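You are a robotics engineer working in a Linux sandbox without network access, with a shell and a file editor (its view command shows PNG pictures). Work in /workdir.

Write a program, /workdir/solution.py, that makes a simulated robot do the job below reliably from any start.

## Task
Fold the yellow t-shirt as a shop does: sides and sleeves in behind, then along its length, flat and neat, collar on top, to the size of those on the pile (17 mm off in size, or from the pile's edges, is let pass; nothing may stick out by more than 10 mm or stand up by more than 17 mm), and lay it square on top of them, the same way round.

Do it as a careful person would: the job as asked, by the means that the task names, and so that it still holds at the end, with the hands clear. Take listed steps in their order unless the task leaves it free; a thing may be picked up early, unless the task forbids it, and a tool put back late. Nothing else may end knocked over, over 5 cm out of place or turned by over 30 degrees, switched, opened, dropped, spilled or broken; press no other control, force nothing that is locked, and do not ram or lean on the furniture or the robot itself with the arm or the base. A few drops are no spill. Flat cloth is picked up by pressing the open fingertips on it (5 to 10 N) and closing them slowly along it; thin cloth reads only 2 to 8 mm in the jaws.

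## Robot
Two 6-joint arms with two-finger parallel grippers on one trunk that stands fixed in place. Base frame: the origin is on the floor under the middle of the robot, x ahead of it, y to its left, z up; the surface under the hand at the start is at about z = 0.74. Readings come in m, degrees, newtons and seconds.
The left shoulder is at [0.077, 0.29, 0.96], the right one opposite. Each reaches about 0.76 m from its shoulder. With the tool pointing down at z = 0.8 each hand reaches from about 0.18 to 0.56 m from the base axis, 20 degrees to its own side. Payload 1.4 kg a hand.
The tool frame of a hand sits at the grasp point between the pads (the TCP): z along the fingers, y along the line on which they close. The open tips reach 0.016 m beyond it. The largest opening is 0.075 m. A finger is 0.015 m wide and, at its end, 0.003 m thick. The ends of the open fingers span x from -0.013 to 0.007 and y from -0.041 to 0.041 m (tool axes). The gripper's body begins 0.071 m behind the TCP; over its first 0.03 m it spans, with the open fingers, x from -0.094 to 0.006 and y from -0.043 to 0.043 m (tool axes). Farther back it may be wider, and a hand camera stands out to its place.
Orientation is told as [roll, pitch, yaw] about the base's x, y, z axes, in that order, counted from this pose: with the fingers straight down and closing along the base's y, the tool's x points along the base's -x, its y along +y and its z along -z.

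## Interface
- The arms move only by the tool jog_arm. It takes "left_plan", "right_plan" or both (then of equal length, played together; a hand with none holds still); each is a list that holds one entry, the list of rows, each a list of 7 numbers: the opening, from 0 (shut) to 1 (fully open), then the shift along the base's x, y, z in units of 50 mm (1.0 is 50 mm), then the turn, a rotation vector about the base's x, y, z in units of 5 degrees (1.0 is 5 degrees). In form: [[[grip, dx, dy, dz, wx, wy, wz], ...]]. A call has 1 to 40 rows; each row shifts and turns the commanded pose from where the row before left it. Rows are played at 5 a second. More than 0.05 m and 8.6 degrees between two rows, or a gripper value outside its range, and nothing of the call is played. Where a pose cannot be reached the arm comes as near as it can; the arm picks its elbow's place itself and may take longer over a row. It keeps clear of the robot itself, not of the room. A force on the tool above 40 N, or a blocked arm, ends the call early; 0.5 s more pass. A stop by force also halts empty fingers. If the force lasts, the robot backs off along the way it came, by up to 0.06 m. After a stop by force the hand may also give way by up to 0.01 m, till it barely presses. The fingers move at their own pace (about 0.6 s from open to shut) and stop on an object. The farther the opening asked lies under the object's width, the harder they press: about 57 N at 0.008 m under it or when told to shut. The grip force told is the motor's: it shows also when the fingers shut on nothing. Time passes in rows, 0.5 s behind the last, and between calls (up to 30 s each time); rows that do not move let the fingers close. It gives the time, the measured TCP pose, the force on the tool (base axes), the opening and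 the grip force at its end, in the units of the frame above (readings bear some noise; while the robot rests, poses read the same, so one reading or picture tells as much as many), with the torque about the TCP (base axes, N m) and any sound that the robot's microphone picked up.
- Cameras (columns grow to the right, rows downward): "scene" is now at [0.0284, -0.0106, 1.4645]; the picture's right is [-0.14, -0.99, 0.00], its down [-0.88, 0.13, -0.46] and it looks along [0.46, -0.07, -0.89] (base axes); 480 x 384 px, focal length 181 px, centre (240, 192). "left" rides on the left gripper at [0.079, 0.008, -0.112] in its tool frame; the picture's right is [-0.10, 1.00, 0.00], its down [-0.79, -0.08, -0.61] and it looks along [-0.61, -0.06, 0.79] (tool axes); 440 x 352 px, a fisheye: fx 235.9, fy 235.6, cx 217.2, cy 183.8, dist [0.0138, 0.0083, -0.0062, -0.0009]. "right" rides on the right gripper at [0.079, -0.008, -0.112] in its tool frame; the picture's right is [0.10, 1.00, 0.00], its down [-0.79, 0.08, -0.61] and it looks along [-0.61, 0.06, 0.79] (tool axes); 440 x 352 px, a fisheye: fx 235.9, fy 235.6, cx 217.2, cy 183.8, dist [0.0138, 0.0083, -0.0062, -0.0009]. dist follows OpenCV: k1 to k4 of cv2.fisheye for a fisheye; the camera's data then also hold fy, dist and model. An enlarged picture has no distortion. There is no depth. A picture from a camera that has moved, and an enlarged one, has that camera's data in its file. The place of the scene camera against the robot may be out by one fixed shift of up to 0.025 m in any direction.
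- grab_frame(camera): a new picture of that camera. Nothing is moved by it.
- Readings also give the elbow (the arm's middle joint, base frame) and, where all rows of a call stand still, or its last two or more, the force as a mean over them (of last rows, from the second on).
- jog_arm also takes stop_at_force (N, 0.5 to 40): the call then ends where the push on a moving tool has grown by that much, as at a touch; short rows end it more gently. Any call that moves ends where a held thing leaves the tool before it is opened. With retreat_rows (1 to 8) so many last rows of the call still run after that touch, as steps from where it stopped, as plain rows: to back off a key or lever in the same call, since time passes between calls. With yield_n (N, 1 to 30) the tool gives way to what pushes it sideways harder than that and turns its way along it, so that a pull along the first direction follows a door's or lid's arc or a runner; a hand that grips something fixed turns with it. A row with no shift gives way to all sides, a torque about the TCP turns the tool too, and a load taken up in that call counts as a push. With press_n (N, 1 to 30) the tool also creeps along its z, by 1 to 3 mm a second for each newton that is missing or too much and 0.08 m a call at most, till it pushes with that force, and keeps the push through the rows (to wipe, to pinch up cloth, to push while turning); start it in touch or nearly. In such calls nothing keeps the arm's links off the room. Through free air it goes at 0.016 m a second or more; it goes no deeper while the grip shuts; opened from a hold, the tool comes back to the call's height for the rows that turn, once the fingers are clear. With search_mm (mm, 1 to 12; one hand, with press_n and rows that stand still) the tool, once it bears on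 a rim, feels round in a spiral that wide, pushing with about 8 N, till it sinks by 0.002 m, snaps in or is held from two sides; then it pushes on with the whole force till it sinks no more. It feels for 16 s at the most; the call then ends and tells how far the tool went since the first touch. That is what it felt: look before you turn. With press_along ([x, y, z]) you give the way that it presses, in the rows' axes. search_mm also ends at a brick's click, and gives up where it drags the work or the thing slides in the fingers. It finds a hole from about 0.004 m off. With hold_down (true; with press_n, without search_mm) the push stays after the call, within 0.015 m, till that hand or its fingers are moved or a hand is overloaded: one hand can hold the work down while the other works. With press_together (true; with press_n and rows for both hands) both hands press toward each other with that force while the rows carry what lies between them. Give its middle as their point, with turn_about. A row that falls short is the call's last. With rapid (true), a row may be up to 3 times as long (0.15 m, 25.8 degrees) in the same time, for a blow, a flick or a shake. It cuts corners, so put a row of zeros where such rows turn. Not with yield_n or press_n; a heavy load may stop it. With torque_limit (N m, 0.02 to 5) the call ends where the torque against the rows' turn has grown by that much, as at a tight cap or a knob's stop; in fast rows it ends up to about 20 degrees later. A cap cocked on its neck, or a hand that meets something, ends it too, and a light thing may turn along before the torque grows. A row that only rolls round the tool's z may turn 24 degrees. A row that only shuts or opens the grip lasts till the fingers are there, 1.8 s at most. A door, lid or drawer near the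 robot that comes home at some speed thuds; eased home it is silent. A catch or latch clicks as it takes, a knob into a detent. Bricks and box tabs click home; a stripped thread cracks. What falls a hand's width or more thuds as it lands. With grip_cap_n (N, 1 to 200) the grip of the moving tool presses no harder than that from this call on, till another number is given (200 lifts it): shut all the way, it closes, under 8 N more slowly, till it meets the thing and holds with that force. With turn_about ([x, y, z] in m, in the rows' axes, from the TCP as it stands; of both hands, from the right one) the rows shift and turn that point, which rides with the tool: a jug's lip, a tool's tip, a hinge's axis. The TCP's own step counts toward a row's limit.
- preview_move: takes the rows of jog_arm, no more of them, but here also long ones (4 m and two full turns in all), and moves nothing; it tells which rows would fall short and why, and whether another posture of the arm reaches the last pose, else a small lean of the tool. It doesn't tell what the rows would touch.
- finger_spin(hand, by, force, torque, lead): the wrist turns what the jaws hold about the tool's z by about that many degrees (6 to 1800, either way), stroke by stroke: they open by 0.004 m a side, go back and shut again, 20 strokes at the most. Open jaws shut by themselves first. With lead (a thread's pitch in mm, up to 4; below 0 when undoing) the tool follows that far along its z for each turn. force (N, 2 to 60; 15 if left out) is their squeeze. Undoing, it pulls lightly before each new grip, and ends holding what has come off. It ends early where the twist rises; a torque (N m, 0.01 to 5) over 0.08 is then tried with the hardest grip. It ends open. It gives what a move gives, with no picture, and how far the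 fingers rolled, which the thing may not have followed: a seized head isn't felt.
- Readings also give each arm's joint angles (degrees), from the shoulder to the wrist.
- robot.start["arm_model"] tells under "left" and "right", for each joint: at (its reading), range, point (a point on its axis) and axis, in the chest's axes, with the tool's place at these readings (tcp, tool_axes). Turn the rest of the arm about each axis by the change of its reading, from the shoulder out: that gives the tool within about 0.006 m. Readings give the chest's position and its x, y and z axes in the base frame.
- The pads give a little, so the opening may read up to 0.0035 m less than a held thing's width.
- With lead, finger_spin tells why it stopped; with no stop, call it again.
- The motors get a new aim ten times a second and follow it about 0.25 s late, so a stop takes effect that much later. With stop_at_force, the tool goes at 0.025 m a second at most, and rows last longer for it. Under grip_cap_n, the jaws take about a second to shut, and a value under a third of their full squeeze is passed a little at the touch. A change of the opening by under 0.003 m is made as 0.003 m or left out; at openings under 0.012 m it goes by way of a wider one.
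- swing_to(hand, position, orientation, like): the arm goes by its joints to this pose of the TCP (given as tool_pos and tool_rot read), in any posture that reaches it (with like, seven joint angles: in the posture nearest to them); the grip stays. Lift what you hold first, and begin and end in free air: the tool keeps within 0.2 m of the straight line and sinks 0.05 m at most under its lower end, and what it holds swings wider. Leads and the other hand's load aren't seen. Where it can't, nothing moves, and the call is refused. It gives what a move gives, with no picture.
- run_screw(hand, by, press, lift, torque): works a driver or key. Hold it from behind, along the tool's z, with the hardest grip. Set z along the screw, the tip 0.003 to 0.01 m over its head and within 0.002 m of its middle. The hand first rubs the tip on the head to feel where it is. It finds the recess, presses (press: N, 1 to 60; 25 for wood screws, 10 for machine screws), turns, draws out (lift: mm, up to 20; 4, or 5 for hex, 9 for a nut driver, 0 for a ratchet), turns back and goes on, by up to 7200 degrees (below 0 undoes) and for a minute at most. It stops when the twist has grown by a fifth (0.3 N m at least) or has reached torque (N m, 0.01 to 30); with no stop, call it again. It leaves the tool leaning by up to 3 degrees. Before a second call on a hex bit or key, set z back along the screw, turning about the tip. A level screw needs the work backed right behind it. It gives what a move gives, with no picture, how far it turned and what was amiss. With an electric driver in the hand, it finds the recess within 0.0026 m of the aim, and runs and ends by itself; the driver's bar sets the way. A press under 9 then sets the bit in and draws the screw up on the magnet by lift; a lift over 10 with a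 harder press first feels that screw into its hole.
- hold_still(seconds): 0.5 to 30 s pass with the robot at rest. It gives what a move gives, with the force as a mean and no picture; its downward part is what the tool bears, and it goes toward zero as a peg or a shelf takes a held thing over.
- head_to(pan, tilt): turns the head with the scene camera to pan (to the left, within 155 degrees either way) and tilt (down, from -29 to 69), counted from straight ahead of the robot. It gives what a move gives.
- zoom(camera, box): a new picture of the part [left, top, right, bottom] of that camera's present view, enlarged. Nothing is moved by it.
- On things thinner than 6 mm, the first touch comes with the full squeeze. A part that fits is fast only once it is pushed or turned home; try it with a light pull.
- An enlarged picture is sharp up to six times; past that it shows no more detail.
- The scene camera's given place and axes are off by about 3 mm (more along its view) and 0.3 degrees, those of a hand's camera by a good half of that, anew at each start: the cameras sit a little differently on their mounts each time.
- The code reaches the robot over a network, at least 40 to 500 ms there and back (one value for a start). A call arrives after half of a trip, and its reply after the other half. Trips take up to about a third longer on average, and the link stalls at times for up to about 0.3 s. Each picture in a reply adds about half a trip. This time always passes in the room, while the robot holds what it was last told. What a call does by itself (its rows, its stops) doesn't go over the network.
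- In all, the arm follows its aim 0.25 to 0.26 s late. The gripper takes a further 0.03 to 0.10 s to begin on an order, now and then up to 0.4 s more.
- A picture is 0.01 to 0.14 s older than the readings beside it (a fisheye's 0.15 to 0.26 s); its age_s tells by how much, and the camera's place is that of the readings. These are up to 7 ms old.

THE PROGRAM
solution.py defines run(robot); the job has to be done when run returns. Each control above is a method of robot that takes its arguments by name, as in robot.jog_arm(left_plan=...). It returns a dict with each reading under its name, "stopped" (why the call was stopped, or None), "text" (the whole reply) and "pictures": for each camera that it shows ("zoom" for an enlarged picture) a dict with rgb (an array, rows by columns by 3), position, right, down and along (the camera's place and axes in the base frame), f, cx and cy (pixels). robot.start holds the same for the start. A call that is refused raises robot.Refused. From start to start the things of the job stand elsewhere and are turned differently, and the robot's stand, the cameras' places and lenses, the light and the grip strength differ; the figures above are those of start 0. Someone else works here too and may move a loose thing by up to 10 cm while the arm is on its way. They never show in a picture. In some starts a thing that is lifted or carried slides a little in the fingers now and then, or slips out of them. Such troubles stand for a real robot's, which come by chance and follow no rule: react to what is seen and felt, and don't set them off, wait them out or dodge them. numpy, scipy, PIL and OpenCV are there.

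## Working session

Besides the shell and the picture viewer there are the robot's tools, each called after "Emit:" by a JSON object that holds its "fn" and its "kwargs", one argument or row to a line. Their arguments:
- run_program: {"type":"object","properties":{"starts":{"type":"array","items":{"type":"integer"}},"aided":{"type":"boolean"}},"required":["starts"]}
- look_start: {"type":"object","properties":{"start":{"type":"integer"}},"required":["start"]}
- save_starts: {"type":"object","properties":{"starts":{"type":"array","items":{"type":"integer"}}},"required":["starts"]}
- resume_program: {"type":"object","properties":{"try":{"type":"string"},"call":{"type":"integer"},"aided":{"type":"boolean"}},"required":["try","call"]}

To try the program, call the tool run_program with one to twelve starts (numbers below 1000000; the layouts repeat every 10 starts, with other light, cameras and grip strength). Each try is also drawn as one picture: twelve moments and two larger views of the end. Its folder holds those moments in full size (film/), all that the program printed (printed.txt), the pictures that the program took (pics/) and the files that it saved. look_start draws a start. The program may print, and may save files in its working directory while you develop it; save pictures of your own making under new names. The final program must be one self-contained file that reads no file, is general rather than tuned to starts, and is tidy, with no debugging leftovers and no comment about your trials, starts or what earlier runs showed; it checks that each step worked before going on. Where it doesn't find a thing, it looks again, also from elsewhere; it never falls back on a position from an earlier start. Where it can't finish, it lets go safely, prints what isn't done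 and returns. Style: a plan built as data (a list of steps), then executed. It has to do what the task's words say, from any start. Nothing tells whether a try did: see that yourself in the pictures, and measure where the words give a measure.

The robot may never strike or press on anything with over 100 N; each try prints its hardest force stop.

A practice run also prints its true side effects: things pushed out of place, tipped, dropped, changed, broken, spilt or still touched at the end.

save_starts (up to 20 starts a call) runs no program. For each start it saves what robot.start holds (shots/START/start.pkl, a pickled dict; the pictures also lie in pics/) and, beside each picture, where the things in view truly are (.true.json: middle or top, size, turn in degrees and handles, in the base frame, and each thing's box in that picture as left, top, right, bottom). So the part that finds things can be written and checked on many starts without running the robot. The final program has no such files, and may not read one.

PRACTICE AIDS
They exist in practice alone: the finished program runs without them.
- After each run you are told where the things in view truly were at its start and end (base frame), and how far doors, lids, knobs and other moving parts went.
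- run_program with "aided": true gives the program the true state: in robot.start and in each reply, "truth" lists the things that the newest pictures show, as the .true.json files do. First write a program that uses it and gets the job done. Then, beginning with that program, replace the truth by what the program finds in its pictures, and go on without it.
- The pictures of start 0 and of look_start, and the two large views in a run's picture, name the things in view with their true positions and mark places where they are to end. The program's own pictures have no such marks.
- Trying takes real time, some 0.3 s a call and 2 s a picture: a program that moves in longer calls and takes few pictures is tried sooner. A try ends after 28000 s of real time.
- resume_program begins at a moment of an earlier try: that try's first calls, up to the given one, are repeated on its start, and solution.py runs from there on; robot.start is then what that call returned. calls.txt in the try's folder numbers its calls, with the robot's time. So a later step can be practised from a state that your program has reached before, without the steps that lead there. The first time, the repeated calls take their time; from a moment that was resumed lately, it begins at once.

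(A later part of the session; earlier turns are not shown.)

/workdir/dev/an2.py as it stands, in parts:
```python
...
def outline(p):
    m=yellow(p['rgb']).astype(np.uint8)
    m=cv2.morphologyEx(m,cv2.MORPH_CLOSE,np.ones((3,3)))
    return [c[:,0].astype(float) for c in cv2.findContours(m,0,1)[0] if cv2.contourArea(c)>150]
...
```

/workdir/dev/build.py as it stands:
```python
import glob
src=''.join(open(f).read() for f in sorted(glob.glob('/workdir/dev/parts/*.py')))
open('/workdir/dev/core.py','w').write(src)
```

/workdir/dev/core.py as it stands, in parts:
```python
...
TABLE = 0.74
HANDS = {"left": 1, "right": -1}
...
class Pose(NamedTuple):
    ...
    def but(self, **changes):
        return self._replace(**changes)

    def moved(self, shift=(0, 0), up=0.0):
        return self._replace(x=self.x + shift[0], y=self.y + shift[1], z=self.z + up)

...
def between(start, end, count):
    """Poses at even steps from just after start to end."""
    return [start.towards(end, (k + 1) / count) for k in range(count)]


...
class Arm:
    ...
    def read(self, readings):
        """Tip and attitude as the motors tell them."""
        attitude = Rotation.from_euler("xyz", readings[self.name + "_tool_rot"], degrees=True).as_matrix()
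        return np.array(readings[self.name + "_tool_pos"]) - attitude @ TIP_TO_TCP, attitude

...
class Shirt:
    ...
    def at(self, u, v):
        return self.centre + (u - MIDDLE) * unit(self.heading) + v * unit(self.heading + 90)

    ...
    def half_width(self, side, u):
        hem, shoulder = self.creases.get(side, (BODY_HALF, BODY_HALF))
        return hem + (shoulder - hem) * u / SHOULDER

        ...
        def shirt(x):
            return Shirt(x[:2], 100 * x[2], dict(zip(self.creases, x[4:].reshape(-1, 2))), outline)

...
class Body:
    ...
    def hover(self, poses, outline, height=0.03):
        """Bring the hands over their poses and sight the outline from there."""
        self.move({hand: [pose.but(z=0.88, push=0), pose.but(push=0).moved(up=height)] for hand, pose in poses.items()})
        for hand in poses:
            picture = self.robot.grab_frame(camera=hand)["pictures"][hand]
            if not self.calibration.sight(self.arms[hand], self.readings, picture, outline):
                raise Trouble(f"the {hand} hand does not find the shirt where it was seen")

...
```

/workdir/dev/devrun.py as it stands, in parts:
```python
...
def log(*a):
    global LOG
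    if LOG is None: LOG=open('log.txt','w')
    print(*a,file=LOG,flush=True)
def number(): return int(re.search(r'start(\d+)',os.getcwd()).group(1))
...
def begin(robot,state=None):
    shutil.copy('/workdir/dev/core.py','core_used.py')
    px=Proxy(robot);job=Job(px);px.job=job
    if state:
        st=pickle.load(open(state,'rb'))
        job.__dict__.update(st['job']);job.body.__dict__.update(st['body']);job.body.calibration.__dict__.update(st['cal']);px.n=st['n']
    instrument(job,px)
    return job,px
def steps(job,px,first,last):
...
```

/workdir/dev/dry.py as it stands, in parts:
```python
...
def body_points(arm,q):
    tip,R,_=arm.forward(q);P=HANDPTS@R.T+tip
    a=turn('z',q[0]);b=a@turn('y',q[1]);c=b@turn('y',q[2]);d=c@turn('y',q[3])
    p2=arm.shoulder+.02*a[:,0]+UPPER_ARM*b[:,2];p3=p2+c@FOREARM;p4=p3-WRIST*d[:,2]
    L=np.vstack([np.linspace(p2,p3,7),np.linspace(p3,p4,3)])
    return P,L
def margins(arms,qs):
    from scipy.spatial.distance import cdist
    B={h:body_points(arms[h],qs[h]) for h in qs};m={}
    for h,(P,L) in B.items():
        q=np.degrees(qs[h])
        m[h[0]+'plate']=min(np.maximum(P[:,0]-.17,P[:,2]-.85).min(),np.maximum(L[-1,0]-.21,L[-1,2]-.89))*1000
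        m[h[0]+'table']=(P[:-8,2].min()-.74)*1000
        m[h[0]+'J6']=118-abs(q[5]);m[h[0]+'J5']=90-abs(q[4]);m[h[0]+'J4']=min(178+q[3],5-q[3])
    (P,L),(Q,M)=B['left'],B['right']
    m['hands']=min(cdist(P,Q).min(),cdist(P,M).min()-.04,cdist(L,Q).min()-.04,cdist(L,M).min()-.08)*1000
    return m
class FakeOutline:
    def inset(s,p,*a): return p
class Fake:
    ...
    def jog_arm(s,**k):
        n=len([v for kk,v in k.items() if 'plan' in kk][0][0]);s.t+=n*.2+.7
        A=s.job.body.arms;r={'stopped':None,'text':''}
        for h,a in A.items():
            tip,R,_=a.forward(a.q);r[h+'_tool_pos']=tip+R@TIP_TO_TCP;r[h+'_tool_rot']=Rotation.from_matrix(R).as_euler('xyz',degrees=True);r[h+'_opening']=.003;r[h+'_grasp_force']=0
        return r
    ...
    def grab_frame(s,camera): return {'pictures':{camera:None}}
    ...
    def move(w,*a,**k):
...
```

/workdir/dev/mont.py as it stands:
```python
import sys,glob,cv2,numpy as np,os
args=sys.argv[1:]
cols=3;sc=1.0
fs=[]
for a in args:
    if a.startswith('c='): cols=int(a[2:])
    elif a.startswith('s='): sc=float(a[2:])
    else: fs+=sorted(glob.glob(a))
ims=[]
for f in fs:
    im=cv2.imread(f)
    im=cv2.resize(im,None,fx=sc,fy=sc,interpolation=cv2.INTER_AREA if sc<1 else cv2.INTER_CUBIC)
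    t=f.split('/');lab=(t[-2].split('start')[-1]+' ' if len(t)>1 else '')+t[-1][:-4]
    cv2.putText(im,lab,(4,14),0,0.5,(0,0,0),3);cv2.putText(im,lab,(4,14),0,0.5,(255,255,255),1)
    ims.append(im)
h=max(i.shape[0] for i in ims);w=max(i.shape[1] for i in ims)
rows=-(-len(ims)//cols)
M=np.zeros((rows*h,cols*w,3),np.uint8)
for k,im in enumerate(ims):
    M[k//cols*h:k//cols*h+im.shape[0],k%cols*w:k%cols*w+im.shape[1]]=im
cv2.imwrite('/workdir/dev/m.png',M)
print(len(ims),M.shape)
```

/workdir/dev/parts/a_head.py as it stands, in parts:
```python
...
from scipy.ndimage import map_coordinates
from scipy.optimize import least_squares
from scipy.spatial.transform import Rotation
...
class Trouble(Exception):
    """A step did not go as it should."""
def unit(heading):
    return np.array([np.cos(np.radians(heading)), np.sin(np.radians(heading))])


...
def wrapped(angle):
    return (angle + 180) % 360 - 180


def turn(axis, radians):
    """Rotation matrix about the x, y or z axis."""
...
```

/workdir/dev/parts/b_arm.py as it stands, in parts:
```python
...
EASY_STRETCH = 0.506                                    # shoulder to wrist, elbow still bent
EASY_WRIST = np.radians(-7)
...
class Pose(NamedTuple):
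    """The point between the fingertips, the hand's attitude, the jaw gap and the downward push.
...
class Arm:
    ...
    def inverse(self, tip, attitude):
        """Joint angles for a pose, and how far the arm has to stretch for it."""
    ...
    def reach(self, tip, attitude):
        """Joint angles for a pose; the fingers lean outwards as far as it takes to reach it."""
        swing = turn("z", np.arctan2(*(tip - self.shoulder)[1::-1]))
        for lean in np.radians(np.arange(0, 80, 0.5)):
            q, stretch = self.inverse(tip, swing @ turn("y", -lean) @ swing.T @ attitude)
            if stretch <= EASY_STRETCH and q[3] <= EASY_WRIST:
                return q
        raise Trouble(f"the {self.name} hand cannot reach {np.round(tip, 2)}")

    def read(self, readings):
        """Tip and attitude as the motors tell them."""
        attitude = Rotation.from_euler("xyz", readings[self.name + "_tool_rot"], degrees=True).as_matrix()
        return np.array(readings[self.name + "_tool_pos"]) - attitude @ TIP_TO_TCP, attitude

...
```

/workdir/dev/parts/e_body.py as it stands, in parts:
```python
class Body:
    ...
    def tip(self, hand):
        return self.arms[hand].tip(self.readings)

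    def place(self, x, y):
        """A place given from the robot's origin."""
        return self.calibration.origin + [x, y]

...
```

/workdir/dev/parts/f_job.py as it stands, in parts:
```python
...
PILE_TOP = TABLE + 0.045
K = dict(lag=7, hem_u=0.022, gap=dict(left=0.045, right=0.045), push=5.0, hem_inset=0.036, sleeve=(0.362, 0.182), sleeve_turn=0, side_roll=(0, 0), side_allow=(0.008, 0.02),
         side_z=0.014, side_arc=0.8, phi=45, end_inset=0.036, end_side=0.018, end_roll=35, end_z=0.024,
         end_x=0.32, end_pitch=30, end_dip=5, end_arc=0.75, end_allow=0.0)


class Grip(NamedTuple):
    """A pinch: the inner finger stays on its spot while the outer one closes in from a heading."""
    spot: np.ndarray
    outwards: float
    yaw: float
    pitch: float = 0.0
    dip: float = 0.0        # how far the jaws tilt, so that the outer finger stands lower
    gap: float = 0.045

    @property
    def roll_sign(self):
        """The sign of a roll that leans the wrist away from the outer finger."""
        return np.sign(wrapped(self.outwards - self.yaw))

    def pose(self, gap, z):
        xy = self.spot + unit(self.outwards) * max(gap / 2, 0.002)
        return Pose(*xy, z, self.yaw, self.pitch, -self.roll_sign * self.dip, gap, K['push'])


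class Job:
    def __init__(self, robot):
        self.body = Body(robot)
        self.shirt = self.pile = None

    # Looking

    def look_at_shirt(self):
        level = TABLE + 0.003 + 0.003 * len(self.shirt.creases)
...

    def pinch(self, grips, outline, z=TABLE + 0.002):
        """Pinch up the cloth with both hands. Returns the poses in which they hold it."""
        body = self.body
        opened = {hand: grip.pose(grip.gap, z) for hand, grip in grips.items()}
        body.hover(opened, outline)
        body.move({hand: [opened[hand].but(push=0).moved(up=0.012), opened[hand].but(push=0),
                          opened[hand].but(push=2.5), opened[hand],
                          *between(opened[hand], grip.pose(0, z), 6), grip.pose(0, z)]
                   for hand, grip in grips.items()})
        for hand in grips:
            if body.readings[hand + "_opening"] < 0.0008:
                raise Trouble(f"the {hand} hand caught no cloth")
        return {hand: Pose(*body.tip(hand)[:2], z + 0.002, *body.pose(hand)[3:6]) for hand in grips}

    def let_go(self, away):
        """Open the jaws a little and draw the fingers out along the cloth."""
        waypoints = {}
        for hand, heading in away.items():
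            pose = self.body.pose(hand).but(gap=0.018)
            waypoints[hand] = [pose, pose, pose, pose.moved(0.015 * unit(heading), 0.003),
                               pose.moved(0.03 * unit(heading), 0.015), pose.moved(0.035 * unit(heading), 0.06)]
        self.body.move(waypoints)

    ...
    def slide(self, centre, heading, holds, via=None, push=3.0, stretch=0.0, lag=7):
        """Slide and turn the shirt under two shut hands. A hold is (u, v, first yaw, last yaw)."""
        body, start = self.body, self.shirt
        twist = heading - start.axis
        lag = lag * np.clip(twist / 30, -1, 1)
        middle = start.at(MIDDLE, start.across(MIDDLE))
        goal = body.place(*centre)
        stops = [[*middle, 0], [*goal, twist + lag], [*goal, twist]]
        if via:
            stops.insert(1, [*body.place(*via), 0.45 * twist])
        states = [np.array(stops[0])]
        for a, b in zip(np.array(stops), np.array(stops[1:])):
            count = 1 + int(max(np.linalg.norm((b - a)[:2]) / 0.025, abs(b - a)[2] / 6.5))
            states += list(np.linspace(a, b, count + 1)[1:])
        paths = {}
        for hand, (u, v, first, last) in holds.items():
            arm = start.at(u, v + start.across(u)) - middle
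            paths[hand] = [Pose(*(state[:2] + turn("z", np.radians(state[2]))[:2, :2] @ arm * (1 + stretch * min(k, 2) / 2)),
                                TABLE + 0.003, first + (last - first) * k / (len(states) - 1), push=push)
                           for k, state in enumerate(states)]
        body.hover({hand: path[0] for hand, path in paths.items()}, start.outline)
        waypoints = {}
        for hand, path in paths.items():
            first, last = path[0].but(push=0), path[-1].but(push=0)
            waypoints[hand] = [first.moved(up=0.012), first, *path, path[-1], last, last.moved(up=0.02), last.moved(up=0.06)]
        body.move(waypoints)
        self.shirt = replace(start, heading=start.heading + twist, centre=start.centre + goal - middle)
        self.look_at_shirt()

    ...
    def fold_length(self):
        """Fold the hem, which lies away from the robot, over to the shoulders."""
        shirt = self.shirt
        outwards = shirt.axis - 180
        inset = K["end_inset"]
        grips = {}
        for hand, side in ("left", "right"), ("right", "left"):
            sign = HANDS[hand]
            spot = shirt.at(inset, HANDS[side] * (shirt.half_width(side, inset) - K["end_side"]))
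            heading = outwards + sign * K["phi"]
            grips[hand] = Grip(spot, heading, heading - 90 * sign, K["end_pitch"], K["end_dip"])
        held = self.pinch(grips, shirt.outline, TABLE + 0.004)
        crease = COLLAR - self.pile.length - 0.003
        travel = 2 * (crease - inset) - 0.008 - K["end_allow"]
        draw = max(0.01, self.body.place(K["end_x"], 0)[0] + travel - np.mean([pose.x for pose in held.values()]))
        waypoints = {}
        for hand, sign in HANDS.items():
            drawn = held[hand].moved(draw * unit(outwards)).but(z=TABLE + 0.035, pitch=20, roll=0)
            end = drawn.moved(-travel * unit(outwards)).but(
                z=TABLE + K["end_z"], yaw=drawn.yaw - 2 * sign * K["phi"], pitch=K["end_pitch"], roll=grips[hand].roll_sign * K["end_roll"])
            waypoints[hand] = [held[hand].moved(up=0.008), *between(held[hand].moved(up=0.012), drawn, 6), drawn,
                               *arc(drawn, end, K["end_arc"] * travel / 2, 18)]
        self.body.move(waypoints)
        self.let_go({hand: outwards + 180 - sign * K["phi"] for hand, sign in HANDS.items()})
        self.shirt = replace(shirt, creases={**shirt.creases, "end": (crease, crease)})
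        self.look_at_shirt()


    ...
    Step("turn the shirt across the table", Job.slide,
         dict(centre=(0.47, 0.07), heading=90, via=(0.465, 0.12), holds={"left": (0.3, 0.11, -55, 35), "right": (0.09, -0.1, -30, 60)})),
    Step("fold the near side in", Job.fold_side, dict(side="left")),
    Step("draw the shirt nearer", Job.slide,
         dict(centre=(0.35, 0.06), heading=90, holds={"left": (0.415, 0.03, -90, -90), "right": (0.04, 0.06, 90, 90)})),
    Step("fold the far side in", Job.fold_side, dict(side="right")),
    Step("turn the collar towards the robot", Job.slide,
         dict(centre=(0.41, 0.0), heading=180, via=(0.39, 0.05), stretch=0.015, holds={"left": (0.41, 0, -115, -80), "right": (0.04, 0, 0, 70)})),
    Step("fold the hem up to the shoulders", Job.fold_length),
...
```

```bash
cd /workdir && sed -i 's/centre=(0.41, 0.0), heading=180/centre=(0.42, 0.0), heading=180/' dev/parts/f_job.py && python dev/build.py && cat >> dev/devrun.py <<'E'
def closeups(job,px,names=('let_go',)):
    for name in names:
        def f(*a,old=getattr(job,name),name=name,**k):
            t=px.tag;px.tag=t+name[0]
            for h in HANDS: px.grab_frame(camera=h)
            px.zoom(camera='scene',box=[130,90,390,298])
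            px.tag=t;return old(*a,**k)
        setattr(job,name,f)
def ticket():
    import fcntl
    with open('/workdir/dev/ticket','a+') as f:
        fcntl.flock(f,fcntl.LOCK_EX);f.seek(0);n=f.read().split().count(str(number()));f.write(f'{number()}\n')
    return n
E
rm -f dev/ticket; cat > solution.py <<'E'
import sys; sys.path.insert(0,'/workdir/dev')
from devrun import *
def run(robot):
    if number()==4:
        job,px=begin(robot,'/workdir/runs/013_start4/state_2.pkl');steps(job,px,3,7)
    else:
        job,px=begin(robot,'/workdir/runs/013_start100/state_4.pkl');closeups(job,px);steps(job,px,5,7)
E
grep -n "state" runs/013_start100/log.txt runs/013_start4/log.txt; sed -n 40,48p runs/013_start100/calls.txt
```

```text
runs/013_start100/log.txt:5:== state 0 saved at call 8
runs/013_start100/log.txt:14:== state 1 saved at call 15
runs/013_start100/log.txt:27:== state 2 saved at call 26
runs/013_start100/log.txt:36:== state 3 saved at call 33
runs/013_start100/log.txt:49:== state 4 saved at call 44
runs/013_start100/log.txt:58:== state 5 saved at call 51
runs/013_start4/log.txt:5:== state 0 saved at call 8
runs/013_start4/log.txt:14:== state 1 saved at call 15
runs/013_start4/log.txt:27:== state 2 saved at call 26
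runs/013_start4/log.txt:36:== state 3 saved at call 33
runs/013_start4/log.txt:49:== state 4 saved at call 44
runs/013_start4/log.txt:58:== state 5 saved at call 51
40 61.5 s zoom
41 63.8 s jog_arm
42 67.6 s jog_arm
43 67.7 s grab_frame
44 67.9 s zoom
45 72.1 s jog_arm
46 72.2 s grab_frame
47 72.4 s grab_frame
48 78.2 s jog_arm
```

Emit:
{"fn": "resume_program", "kwargs": {
  "try": "013_start100",
  "call": 44,
  "aided": true
}}

```text
start 100: the program ran to its end; ended at 78 s after 5 calls; force stops 0; side effects: shirt is still touched; picture: runs/014_start100/film.png
truly, at the start (base frame, m): yellow t-shirt middle [0.549, -0.022, 0.742], its own corners (two of the hem, then the upper outer ends) [[0.32, -0.191, 0.742], [0.316, 0.142, 0.742], [0.661, 0.232, 0.743], [0.667, -0.273, 0.743]], the middle of its top edge [0.752, -0.019, 0.742], 100% lying open; folded green t-shirt middle [0.484, -0.418, 0.78], turned -74.0 degrees; folded blue t-shirt middle [0.493, -0.406, 0.759], turned -76.0 degrees; linen board middle [0.488, -0.412, 0.744], turned -75.0 degrees
truly, at the end (base frame, m): yellow t-shirt middle [0.413, 0.015, 0.747], its own corners (two of the hem, then the upper outer ends) [[0.646, 0.055, 0.758], [0.636, -0.022, 0.756], [0.29, -0.024, 0.752], [0.278, 0.063, 0.754]], the middle of its top edge [0.22, 0.017, 0.747], 54% lying open; folded blue t-shirt middle [0.493, -0.406, 0.759], turned -76.0 degrees; linen board middle [0.488, -0.412, 0.744], turned -75.0 degrees; folded green t-shirt middle [0.484, -0.418, 0.78], turned -74.0 degrees
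TROUBLE 5 a move ended early (out of reach)
```

Emit:
{"fn": "resume_program", "kwargs": {
  "try": "013_start4",
  "call": 26,
  "aided": true
}}

```text
start 4: the program ran to its end; ended at 63 s after 12 calls; force stops 0; side effects: shirt is still touched; picture: runs/015_start4/film.png
truly, at the start (base frame, m): yellow t-shirt middle [0.497, 0.01, 0.742], its own corners (two of the hem, then the upper outer ends) [[0.29, -0.186, 0.742], [0.245, 0.144, 0.742], [0.577, 0.275, 0.743], [0.645, -0.225, 0.743]], the middle of its top edge [0.698, 0.037, 0.742], 100% lying open; folded green t-shirt middle [0.469, -0.4, 0.78], turned -98.0 degrees; folded blue t-shirt middle [0.479, -0.404, 0.759], turned -100.0 degrees
truly, at the end (base frame, m): yellow t-shirt middle [0.406, 0.058, 0.745], its own corners (two of the hem, then the upper outer ends) [[0.509, -0.176, 0.747], [0.342, -0.165, 0.751], [0.345, 0.191, 0.762], [0.617, 0.178, 0.742]], the middle of its top edge [0.389, 0.258, 0.742], 77% lying open; folded blue t-shirt middle [0.479, -0.404, 0.759], turned -100.0 degrees; linen board middle [0.475, -0.396, 0.744], turned -99.0 degrees; folded green t-shirt middle [0.469, -0.4, 0.78], turned -98.0 degrees
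TROUBLE 4 the left hand caught no cloth
```

```bash
cd /workdir; cat runs/014_start100/log.txt runs/015_start4/log.txt | cut -c1-330; python dev/mont.py c=3 s=1.2 'runs/014_start100/s5_*zoom.png' 'runs/015_start4/s[34]*.png'
```

```text
## 5 turn the collar towards the robot
   45 hover      t=73 w=5 l p=[362 244 773] o=[-115    0    0] err=[-1.6 -2.  -2.5] F=[-0.1  1.1  4. ] op=0.0 gf=44
   45 hover      t=73 w=5 r p=[ 363 -126  773] o=[0 0 0] err=[-1.   2.4 -0.8] F=[1.4 0.2 3.1] op=0.0 gf=43
   46 sight l True [1. 4.] innov [-4.  -1.   3.5 -0.4 -0.1  0.2] sd [1.1 1.  1.1 0.8 0.7 0.5]
   47 sight r True [1. 1.] innov [-0.9 -1.   2.3  0.1 -0.2 -0.2] sd [1.  0.9 1.7 0.7 0.8 0.5]
   48 slide      t=78 w=37 l p=[222  -2 803] o=[-80   0   0] err=[ -0.2  -3.4 -53.3] F=[-2.4  7.8  8.4] op=0.0 gf=44
   48 slide      t=78 w=37 r p=[598  -2 803] o=[70  0  0] err=[  0.2  16.3 -53.9] F=[-7.3 -6.3  5.5] op=0.0 gf=44
      ['left hand out of reach, approached as far as the arm can: row 19 (row 19: the arm would meet the other arm; short by 0.007 m and 1.0 degrees)']
TROUBLE a move ended early (out of reach)
## 3 draw the shirt nearer
   27 hover      t=46 w=5 l p=[420 263 773] o=[-90   0   0] err=[-3.3 -0.8 -1.1] F=[0.3 0.7 1.7] op=0.0 gf=45
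   27 hover      t=46 w=5 r p=[ 403 -112  773] o=[90  0  0] err=[-0.6  0.4 -2.2] F=[4.2 4.  0.8] op=0.0 gf=41
   28 sight l True [1.  2.1] innov [ 0.2 -0.   1.8 -0.7 -1.1  0.1] sd [1.1 1.  1.4 0.8 0.6 0.5]
   29 sight r True [1.  0.1] innov [-0.8  0.5  0.8  0.  -0.  -0.1] sd [1.1 0.9 2.4 1.1 0.7 0.5]
   30 slide      t=50 w=34 l p=[319 257 803] o=[-90   0   0] err=[0.2 1.7 0.6] F=[-2.4  3.2 -1.4] op=0.0 gf=44
   30 slide      t=50 w=34 r p=[ 289 -118  803] o=[90  0  0] err=[0.1 0.1 1.2] F=[ 1.3 -0.8 -5. ] op=0.0 gf=41
   33 shirt c=[362.8  66.3] h=88.9 ax=88.9 left=[92.9 95.6] W=261 L=452 res=1.1 out=2.0 in=-6.3 top 0.776
== state 3 saved at call 33
## 4 fold the far side in
   34 hover      t=59 w=46 l p=[570 198 772] o=[-91   0   0] err=[-1.3  0.7 -1.1] F=[-2.3  1.7  3.1] op=44.9 gf=0
   34 hover      t=59 w=46 r p=[ 512 -140  772] o=[89  0  0] err=[-3.8  3.6 -0.1] F=[1.2 0.1 1.9] op=45.0 gf=0
   35 sight r True [1. 2.] innov [-1.1  4.1 -0.9 -0.3 -0.4 -0.3] sd [1.  1.  2.4 1.1 0.6 0.5]
   36 sight l True [1.  1.2] innov [-2.2 -2.   0.9  0.1  0.3  0.2] sd [1.2 1.3 1.3 0.6 0.7 0.6]
   37 pinch      t=63 w=78 l p=[549 199 742] o=[-91   0   0] err=[ 8.9 -3.1  5. ] F=[ 8.6 -1.7  5. ] op=0.0 gf=39
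   37 pinch      t=63 w=78 r p=[ 492 -140  742] o=[89  0  0] err=[ 2.7  2.7 -2.3] F=[7.9 1.7 3.2] op=3.9 gf=10
TROUBLE the left hand caught no cloth
7 (1383, 1728, 3)
```

View /workdir/dev/m.png

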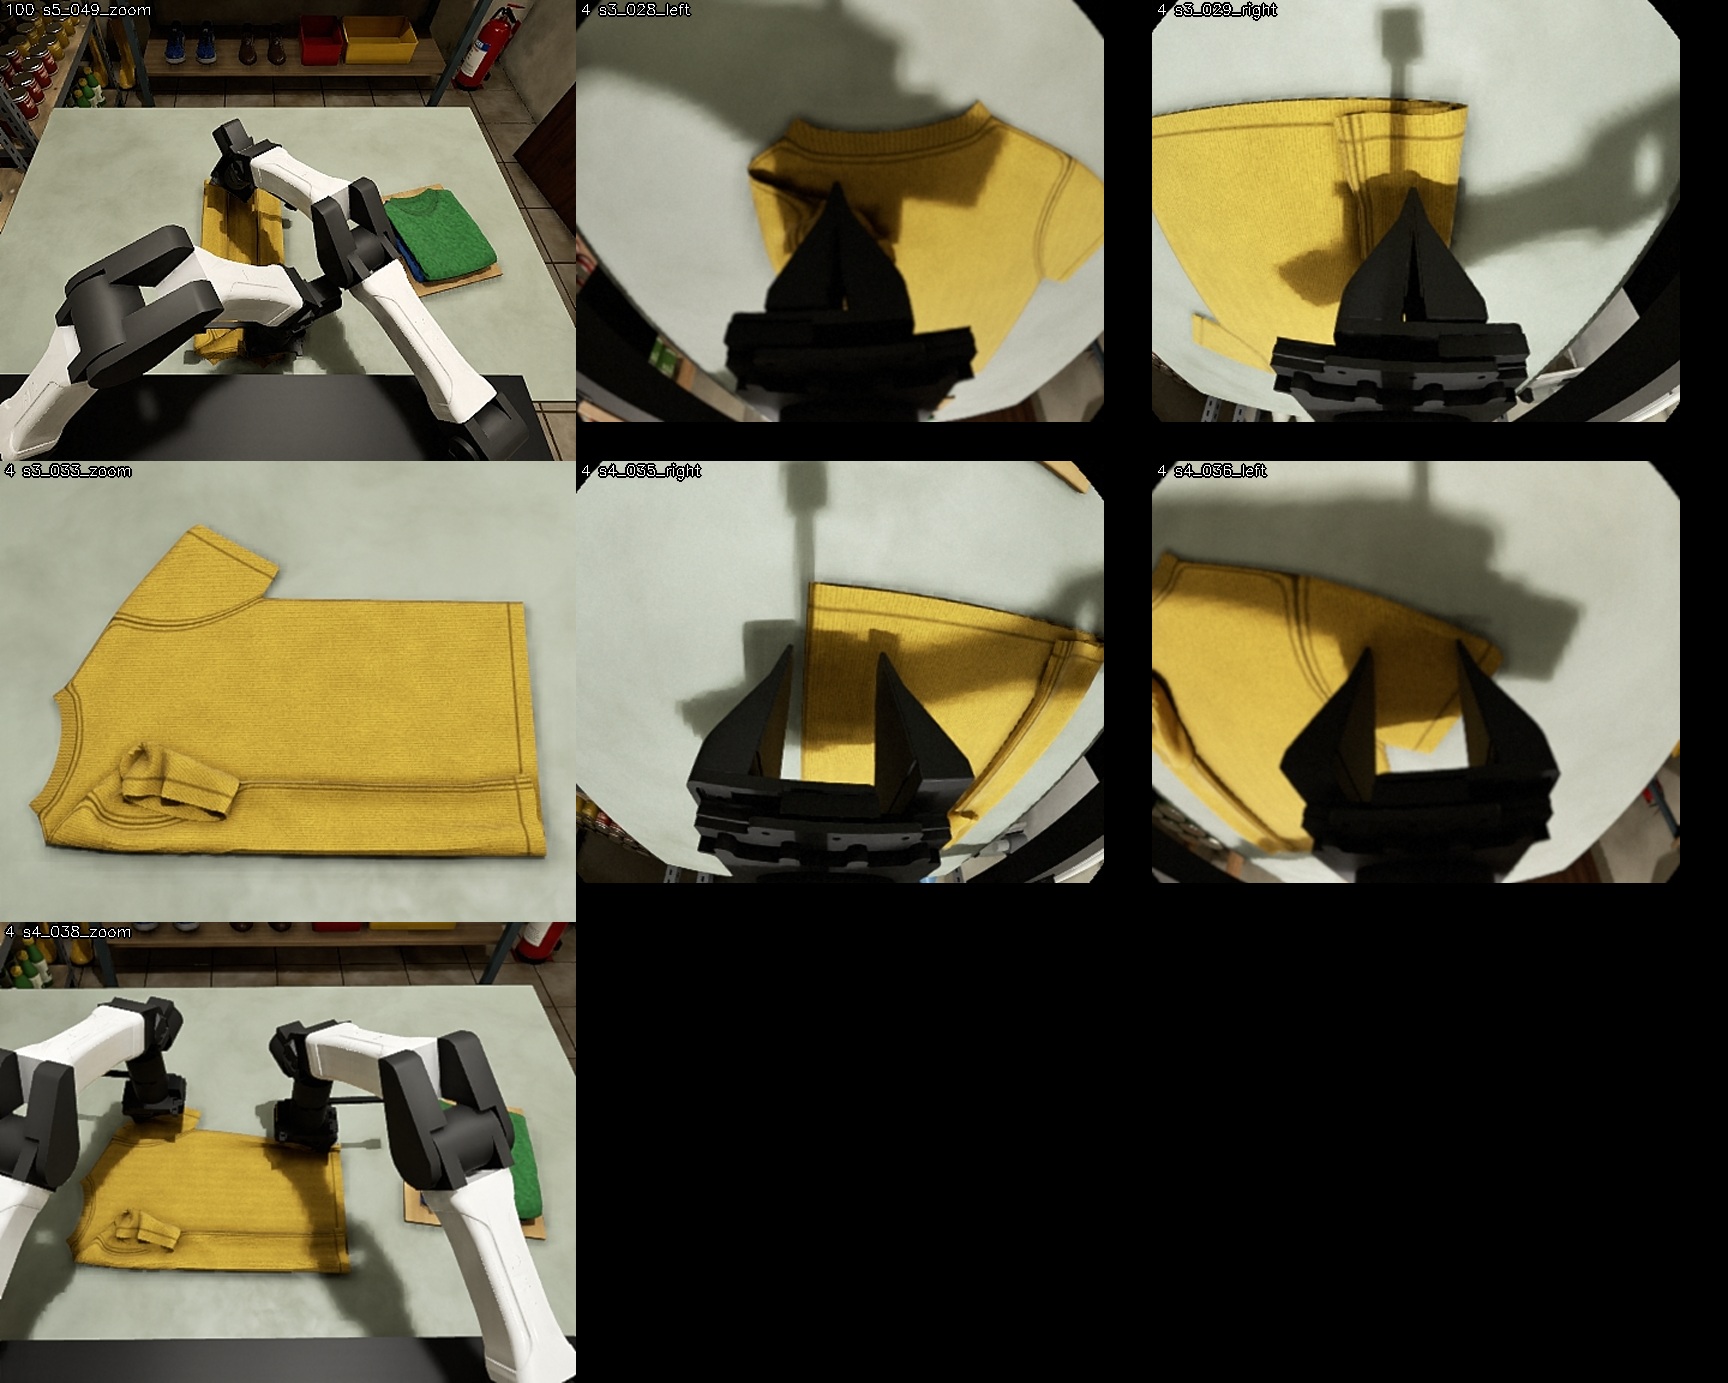

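```bash
cd /workdir
cat > solution.py <<'E'
import sys; sys.path.insert(0,'/workdir/dev')
from devrun import *
def run(robot):
    job,px=begin(robot,'/workdir/runs/015_start4/state_3.pkl')
    body=job.body;sh=job.shirt;px.tag='p'
    g=Grip(sh.at(.362,-.182),sh.heading-90,sh.heading-180)
    z=TABLE+.002;o=g.pose(.045,z)
    body.hover({'left':o},sh.outline)
    def shot():
        px.zoom(camera='left',box=[140,100,300,200]);log('   rot',body.readings['left_tool_rot'],'T',body.readings['left_wrist_torque'],'J',body.readings['left_joint angles'])
    body.move({'left':[o.but(push=0).moved(up=.012),o.but(push=0),o.but(push=2.5),o]});shot()
    for p in between(o,g.pose(0,z),6):
        body.move({'left':[p]});shot()
E
```

```text
(no output)
```

Emit:
{"fn": "resume_program", "kwargs": {
  "try": "015_start4",
  "call": 33,
  "aided": true
}}

```text
start 4: the program ran to its end; ended at 71 s after 16 calls; force stops 0; side effects: shirt is still touched; picture: runs/016_start4/film.png
truly, at the start (base frame, m): yellow t-shirt middle [0.497, 0.01, 0.742], its own corners (two of the hem, then the upper outer ends) [[0.29, -0.186, 0.742], [0.245, 0.144, 0.742], [0.577, 0.275, 0.743], [0.645, -0.225, 0.743]], the middle of its top edge [0.698, 0.037, 0.742], 100% lying open; folded green t-shirt middle [0.469, -0.4, 0.78], turned -98.0 degrees; folded blue t-shirt middle [0.479, -0.404, 0.759], turned -100.0 degrees
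truly, at the end (base frame, m): yellow t-shirt middle [0.401, 0.064, 0.745], its own corners (two of the hem, then the upper outer ends) [[0.531, -0.175, 0.742], [0.335, -0.157, 0.75], [0.341, 0.198, 0.762], [0.603, 0.186, 0.742]], the middle of its top edge [0.386, 0.265, 0.742], 80% lying open; folded green t-shirt middle [0.469, -0.4, 0.78], turned -98.0 degrees; folded blue t-shirt middle [0.479, -0.404, 0.759], turned -100.0 degrees; linen board middle [0.475, -0.396, 0.744], turned -99.0 degrees
```

```bash
cd /workdir; cat runs/016_start4/log.txt | cut -c1-200; python dev/mont.py c=4 s=1 'runs/016_start4/p_*zoom.png'
```

```text
   34 hover      t=59 w=5 l p=[570 198 772] o=[-91   0   0] err=[ 0.9  1.5 -0.5] F=[-16.    5.   -0.2] op=45.0 gf=0
   35 sight l True [1.  0.9] innov [-1.4 -1.7  1.8 -0.1  0.3  0.1] sd [1.2 1.3 1.3 0.6 0.7 0.5]
   36 run        t=61 w=15 l p=[570 198 742] o=[-91   0   0] err=[1.  0.3 6.1] F=[10.2 -4.  10.1] op=44.9 gf=0
   rot [3.1, -2.1, -94.1] T [0.11, 0.41, 0.05] J [17.0, 73.6, 0.0, 38.3, 64.6, 88.7, -76.9]
   38 run        t=62 w=30 l p=[567 198 742] o=[-91   0   0] err=[ 2.9 -0.   5.9] F=[ 2.9 -1.   8.4] op=37.8 gf=0
   rot [2.0, -1.8, -94.1] T [-0.09, 0.1, 0.04] J [17.1, 75.3, 0.0, 35.1, 67.2, 88.7, -77.0]
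   40 run        t=64 w=39 l p=[563 198 742] o=[-91   0   0] err=[ 3.6 -0.1  5.9] F=[-2.3  0.7  7.4] op=27.8 gf=0
   rot [2.2, -1.9, -94.2] T [0.06, 0.04, 0.09] J [17.2, 73.4, 0.0, 38.8, 65.2, 88.7, -76.9]
   42 run        t=66 w=56 l p=[560 198 742] o=[-91   0   0] err=[ 4.8 -0.5  5.3] F=[-6.   2.7  7.8] op=22.5 gf=0
   rot [1.2, -1.7, -94.2] T [-0.01, 0.01, -0.02] J [17.3, 74.9, 0.0, 36.0, 67.6, 88.6, -76.9]
   44 run        t=67 w=75 l p=[556 198 742] o=[-91   0   0] err=[ 7.6 -1.1  6.1] F=[ 6.8 -0.2  4.9] op=15.4 gf=0
   rot [1.9, -1.8, -94.1] T [0.04, 0.09, -0.03] J [17.4, 73.0, 0.0, 39.7, 65.1, 88.6, -76.7]
   46 run        t=69 w=90 l p=[553 199 742] o=[-91   0   0] err=[ 8.3 -1.2  5.8] F=[ 3.6 -0.5  4.7] op=6.6 gf=0
   rot [2.1, -1.8, -94.0] T [-0.02, 0.02, -0.01] J [17.5, 71.4, 0.0, 42.9, 63.3, 88.7, -76.5]
   48 run        t=71 w=106 l p=[549 199 742] o=[-91   0   0] err=[10.  -1.4  5.9] F=[ 8.  -1.1  5.1] op=2.5 gf=55
   rot [2.4, -2.0, -94.1] T [0.05, 0.03, -0.01] J [17.5, 70.2, 0.0, 45.3, 61.7, 88.6, -76.5]
7 (880, 1760, 3)
```

View /workdir/dev/m.png

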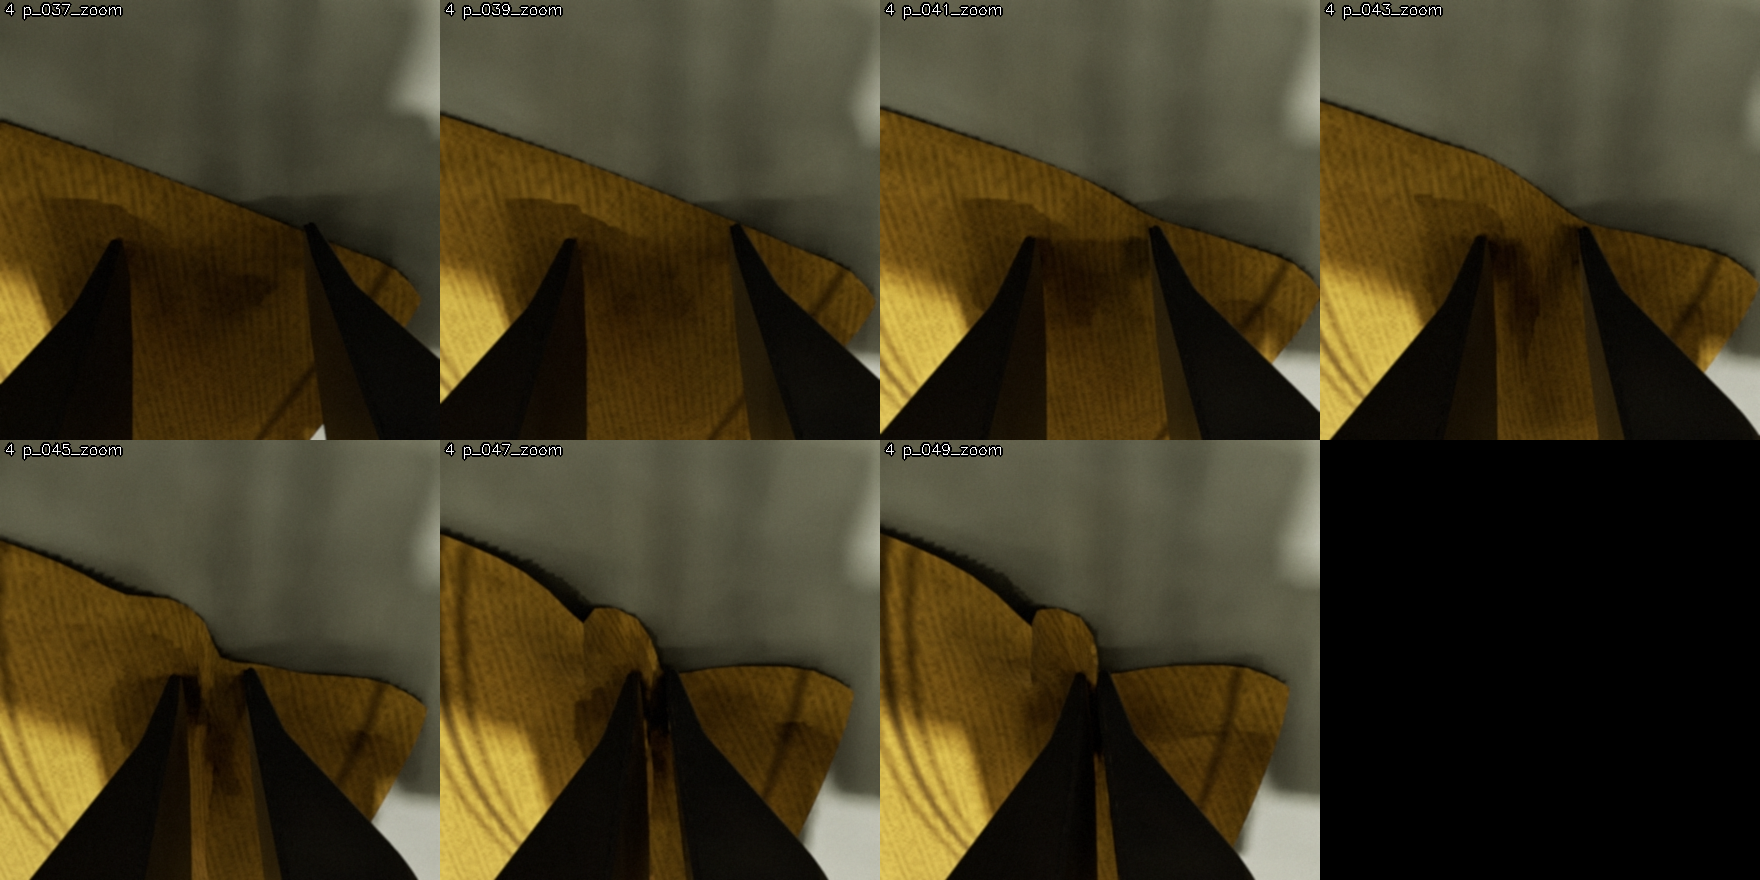

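```bash
cd /workdir && python - <<'E'
p='dev/parts/a_head.py';s=open(p).read()
s=s.replace("from scipy.optimize import least_squares","from scipy.optimize import brentq, least_squares");open(p,'w').write(s)
p='dev/parts/b_arm.py';s=open(p).read()
a=s.index("        for lean in np.radians(np.arange(0, 80, 0.5)):");b=s.index("    def read(")
s=s[:a]+'''
        def leaning(lean):
            return self.inverse(tip, swing @ turn("y", -lean) @ swing.T @ attitude)

        def strain(lean):
            q, stretch = leaning(lean)
            return max(stretch - EASY_STRETCH, 0.1 * (q[3] - EASY_WRIST))

        for lean in np.arange(0, 1.4, 0.05):
            if strain(lean) <= 0:
                return leaning(lean and brentq(strain, lean - 0.05, lean, xtol=1e-4))[0]
        raise Trouble(f"the {self.name} hand cannot reach {np.round(tip, 2)}")

'''+s[b:]
open(p,'w').write(s)
p='dev/parts/f_job.py';s=open(p).read()
a=s.index("class Grip(");b=s.index("class Job:")
s=s[:a]+'''class Grip(NamedTuple):
    """A pinch: the inner finger stays near its spot while the outer one closes in from a heading."""
    spot: np.ndarray
    outwards: float
    yaw: float
    pitch: float = 0.0
    dip: float = 0.0        # how far the jaws tilt, so that the outer finger stands lower
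    gap: float = 0.045
    push: float = 6.0

    @property
    def roll_sign(self):
        """The sign of a roll that leans the wrist away from the outer finger."""
        return np.sign(wrapped(self.outwards - self.yaw))

    def pose(self, gap, z):
        xy = self.spot + unit(self.outwards) * max(gap / 2, 0.002)
        return Pose(*xy, z, self.yaw, self.pitch, -self.roll_sign * self.dip, gap, self.push)

    def firmer(self):
        return self._replace(spot=self.spot - 0.004 * unit(self.outwards), gap=self.gap + 0.008, push=self.push + 2, dip=self.dip + 1.5)


'''+s[b:]
a=s.index("    def pinch(");b=s.index("    def let_go(")
s=s[:a]+'''    def pinch(self, grips, outline, z=TABLE + 0.002):
        """Pinch up the cloth; a hand that misses tries again. Returns the poses in which the hands hold it."""
        body = self.body
        body.hover({hand: grip.pose(grip.gap, z) for hand, grip in grips.items()}, outline)
        empty = grips
        for _ in range(3):
            waypoints = {}
            for hand, grip in empty.items():
                opened, shut = grip.pose(grip.gap, z), grip.pose(0, z)
                touching = opened.but(push=0)
                waypoints[hand] = [touching.moved(up=0.012), touching, opened.but(push=grip.push / 2), opened,
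                                   *between(opened, shut, 6), shut, shut]
            body.move(waypoints)
            empty = {hand: grip.firmer() for hand, grip in empty.items() if not body.holds(hand)}
            if not empty:
                return {hand: Pose(*body.tip(hand)[:2], z + 0.002, *body.pose(hand)[3:6]) for hand in grips}
            body.move({hand: [body.pose(hand).but(push=0).moved(up=0.025), grip.pose(grip.gap, z + 0.025).but(push=0)]
                       for hand, grip in empty.items()})
        raise Trouble(f"the {' and '.join(empty)} hand caught no cloth")

'''+s[b:]
s=s.replace("for hand, (u, v, first, last) in holds.items():","for hand, (u, v, first, last, pitch) in holds.items():").replace("k / (len(states) - 1), push=push)","k / (len(states) - 1), pitch, push=push)")
s=s.replace("(0.3, 0.11, -55, 35)","(0.3, 0.11, -55, 35, 0)").replace("(0.09, -0.1, -30, 60)","(0.09, -0.1, -30, 60, 0)").replace("(0.415, 0.03, -90, -90)","(0.415, 0.03, -90, -90, 0)").replace("(0.04, 0.06, 90, 90)","(0.04, 0.06, 90, 90, 0)")
s=s.replace("(0.41, 0, -115, -80)","(0.41, 0, -115, -80, 20)").replace("(0.04, 0, 0, 70)","(0.04, 0, 0, 70, 0)")
s=s.replace("centre=(0.35, 0.06), heading=90","centre=(0.335, 0.06), heading=90")
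s=s.replace("gap=dict(left=0.045, right=0.045), push=5.0,","gap=dict(left=0.05, right=0.045),").replace("sleeve=(0.362, 0.182)","sleeve=(0.352, 0.176)")
s=s.replace("phi=45,","phi=45, phi_end=25,").replace("pitch=20, roll=0)","pitch=K['end_pitch'], roll=0)").replace('yaw=drawn.yaw - 2 * sign * K["phi"]','yaw=drawn.yaw - sign * (K["phi"] + K["phi_end"])').replace('outwards + 180 - sign * K["phi"] for','outwards + 180 - sign * K["phi_end"] for')
s=s.replace('''            spot = shirt.at(inset, HANDS[side] * (shirt.half_width(side, inset) - K["end_side"]))
            heading = outwards + sign * K["phi"]
''','''            spot = shirt.at(inset, HANDS[side] * (shirt.half_width(side, inset) - K["end_side"]))
            spot = shirt.outline.inset(shirt.outline.inset(spot, outwards, inset), outwards + 90 * sign, K["end_side"])
            heading = outwards + sign * K["phi"]
''').replace("end_inset=0.036, end_side=0.018","end_inset=0.03, end_side=0.028")
open(p,'w').write(s)
p='dev/parts/e_body.py';s=open(p).read()
s=s.replace('''    def place(self, x, y):''','''    def holds(self, hand):
        """Whether there is cloth in a hand's shut jaws."""
        if self.readings[hand + "_grasp_force"] < 25:
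            self.readings = self.robot.hold_still(seconds=0.5)
        return self.readings[hand + "_opening"] > 0.0008

    def place(self, x, y):''')
open(p,'w').write(s)
p='dev/dry.py';s=open(p).read()
s=s.replace("r[h+'_grasp_force']=0","r[h+'_grasp_force']=50").replace("L=np.vstack([np.linspace(p2,p3,7)","L=np.vstack([np.linspace(arm.shoulder,p2,6),np.linspace(p2,p3,7)").replace("cdist(L,M).min()-.08)","cdist(L,M).min()-.115)")
open(p,'w').write(s)
E
python dev/dry.py '[4]'
cat > solution.py <<'E'
import sys; sys.path.insert(0,'/workdir/dev')
from devrun import *
def run(robot):
    job,px=begin(robot,'/workdir/runs/013_start100/state_4.pkl');closeups(job,px);steps(job,px,5,7)
E
```

```text
     park         n= 12 
turn the shirt across the table 3
     hover        n= 15 llean=-14@11
     slide        n= 24 llean=-7@0 rlean=-22@17
     park         n= 16 rlean=-21@1
fold the near side in 17
     hover        n= 16 
     pinch        n= 12 
     fold_side    n= 12 
     let_go       n=  7 
     park         n= 15 
draw the shirt nearer 33
     hover        n= 16 
     slide        n= 14 
     park         n= 15 
fold the far side in 44
     hover        n= 16 llean=-2@12
     pinch        n= 12 
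     fold_side    n= 12 
     let_go       n=  7 
     park         n= 15 
turn the collar towards the robot 60
     hover        n= 19 lJ6=9@15
     slide        n= 25 lplate=13@16 lJ6=9@0 rlean=-34@18
     park         n= 17 rlean=-34@1
fold the hem up to the shoulders 75
     hover        n= 17 llean=-9@13 rlean=-9@13
     pinch        n= 12 llean=-3@0 rlean=-3@0
     fold_length  n= 26 lplate=31@25 rplate=31@25 hands=15@13 llean=-16@6 rlean=-16@6
     let_go       n=  7 lplate=11@4 rplate=11@4
     park         n= 18 
turn the shirt across the table : llean=-14#4 rlean=-22#4
fold the near side in : 
draw the shirt nearer : 
fold the far side in : llean=-2#4
turn the collar towards the robot : lplate=13#4 lJ6=9#4 rlean=-34#4
fold the hem up to the shoulders : lplate=11#4 rplate=11#4 hands=15#4 llean=-16#4 rlean=-16#4
time 95.5
```

```bash
cd /workdir && sed -i 's/end_x=0.32/end_x=0.34/; s/end_roll=35/end_roll=30/; s/end_pitch=30/end_pitch=32/' dev/parts/f_job.py && python dev/dry.py '[4]' | tail -14
```

```text
     park         n= 17 rlean=-34@1
fold the hem up to the shoulders 75
     hover        n= 17 llean=-7@13 rlean=-7@13
     pinch        n= 12 llean=-2@0 rlean=-2@0
     fold_length  n= 26 ltable=25@6 rtable=25@6 hands=28@14 llean=-20@6 rlean=-20@6
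     let_go       n=  7 
     park         n= 18 
turn the shirt across the table : llean=-14#4 rlean=-22#4
fold the near side in : 
draw the shirt nearer : 
fold the far side in : llean=-2#4
turn the collar towards the robot : lplate=13#4 lJ6=9#4 rlean=-34#4
fold the hem up to the shoulders : ltable=25#4 rtable=25#4 hands=28#4 llean=-20#4 rlean=-20#4
time 95.5
```

Emit:
{"fn": "resume_program", "kwargs": {
  "try": "013_start100",
  "call": 44,
  "aided": true
}}

```text
start 100: the program ran to its end; ended at 106 s after 19 calls; force stops 0; side effects: none; picture: runs/017_start100/film.png
truly, at the start (base frame, m): yellow t-shirt middle [0.549, -0.022, 0.742], its own corners (two of the hem, then the upper outer ends) [[0.32, -0.191, 0.742], [0.316, 0.142, 0.742], [0.661, 0.232, 0.743], [0.667, -0.273, 0.743]], the middle of its top edge [0.752, -0.019, 0.742], 100% lying open; folded green t-shirt middle [0.484, -0.418, 0.78], turned -74.0 degrees; folded blue t-shirt middle [0.493, -0.406, 0.759], turned -76.0 degrees; linen board middle [0.488, -0.412, 0.744], turned -75.0 degrees
truly, at the end (base frame, m): yellow t-shirt middle [0.423, 0.006, 0.752], its own corners (two of the hem, then the upper outer ends) [[0.308, 0.067, 0.744], [0.305, -0.047, 0.744], [0.392, -0.031, 0.754], [0.384, 0.06, 0.752]], the middle of its top edge [0.321, 0.014, 0.746], 29% lying open; folded green t-shirt middle [0.484, -0.418, 0.78], turned -74.0 degrees; folded blue t-shirt middle [0.493, -0.406, 0.759], turned -76.0 degrees; linen board middle [0.488, -0.412, 0.744], turned -75.0 degrees
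```

```bash
cd /workdir; cat runs/017_start100/log.txt | cut -c1-200; python dev/mont.py c=3 s=1.2 'runs/017_start100/s5_*zoom.png' 'runs/017_start100/s6*.png'
```

```text
## 5 turn the collar towards the robot
   45 hover      t=73 w=6 l p=[362 244 773] o=[-115   20    0] err=[-0.4 -0.7 -2.1] F=[1.  0.8 3.3] op=0.0 gf=44
   45 hover      t=73 w=6 r p=[ 363 -126  773] o=[0 0 0] err=[-1.3  2.1 -0.7] F=[-3.3 -1.9  2.9] op=0.0 gf=43
   46 sight l True [0.9 6.1] innov [-3.7 -1.1  4.5 -0.6 -0.8  0.2] sd [1.  1.  1.1 0.8 0.6 0.5]
   47 sight r True [1.  1.1] innov [-0.8 -1.   2.5  0.1 -0.2 -0.2] sd [1.  0.9 1.7 0.7 0.7 0.5]
   48 slide      t=79 w=86 l p=[222  -2 803] o=[-80  20   0] err=[ 0.5 -0.7  2. ] F=[ 0.   0.6 -2.3] op=0.0 gf=44
   48 slide      t=79 w=86 r p=[598  -2 803] o=[70  0  0] err=[ 0.1 -0.6  4.3] F=[-4.2 -3.  -1.7] op=0.0 gf=44
   51 shirt c=[420.3   1.1] h=177.3 ax=180.1 left=[79.8 98. ] right=[113.7  90.2] W=191 L=452 res=1.9 out=3.2 in=-9.9 top 0.769
== state 5 saved at call 51
## 6 fold the hem up to the shoulders
   52 hover      t=89 w=100 l p=[631  92 774] o=[-45  32  -5] err=[ 3.  -2.8  1.3] F=[ 4.6 -0.8  0.3] op=44.8 gf=0
   52 hover      t=89 w=100 r p=[626 -73 774] o=[45 32  5] err=[2.7 1.2 3. ] F=[-8.1 -2.7  1.5] op=44.8 gf=0
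   53 sight l True [ 0.5 23.5] innov [-8.4 -1.3 -1.7 -2.6  1.6 -0.8] sd [2.1 2.8 1.4 0.5 0.4 0.7]
   54 sight r True [0.9 2.1] innov [ 1.3 -0.1 -1.  -0.7  0.8 -0.4] sd [1.9 2.9 1.7 0.6 0.4 0.7]
   55 pinch      t=92 w=148 l p=[617  77 744] o=[-45  32  -5] err=[8.3 0.7 7. ] F=[ 2.2 -0.5  7.1] op=2.9 gf=37
   55 pinch      t=92 w=148 r p=[611 -58 744] o=[45 32  5] err=[ 4.3 -2.8  1.3] F=[-6.  -2.5  7.1] op=3.6 gf=57
   56 fold_lengt t=98 w=275 l p=[333  78 764] o=[-115   32   30] err=[-0.5  0.9 -0.9] F=[ 3.1 -0.2  2.9] op=2.7 gf=36
   56 fold_lengt t=98 w=275 r p=[323 -61 764] o=[115  32 -30] err=[ 0.7 -3.2 -1.8] F=[ 0.6 -0.1  3.6] op=3.6 gf=57
   60 let_go     t=101 w=326 l p=[301  92 824] o=[-115   32   30] err=[-1.   0.4  0.3] F=[ 0.   0.4 -4.1] op=17.7 gf=0
   60 let_go     t=101 w=326 r p=[291 -76 824] o=[115  32 -30] err=[-1.5 -1.   0.4] F=[ 0.2  0.2 -7.8] op=17.7 gf=0
   63 shirt c=[512.7  -5.3] h=174.9 ax=175.1 left=[ 97.2 102.6] right=[ 99.9 102.2] end=[221.  223.9] W=203 L=230 res=1.5 out=10.7 in=-5.4 top 0.774
== state 6 saved at call 63
7 (1383, 1728, 3)
```

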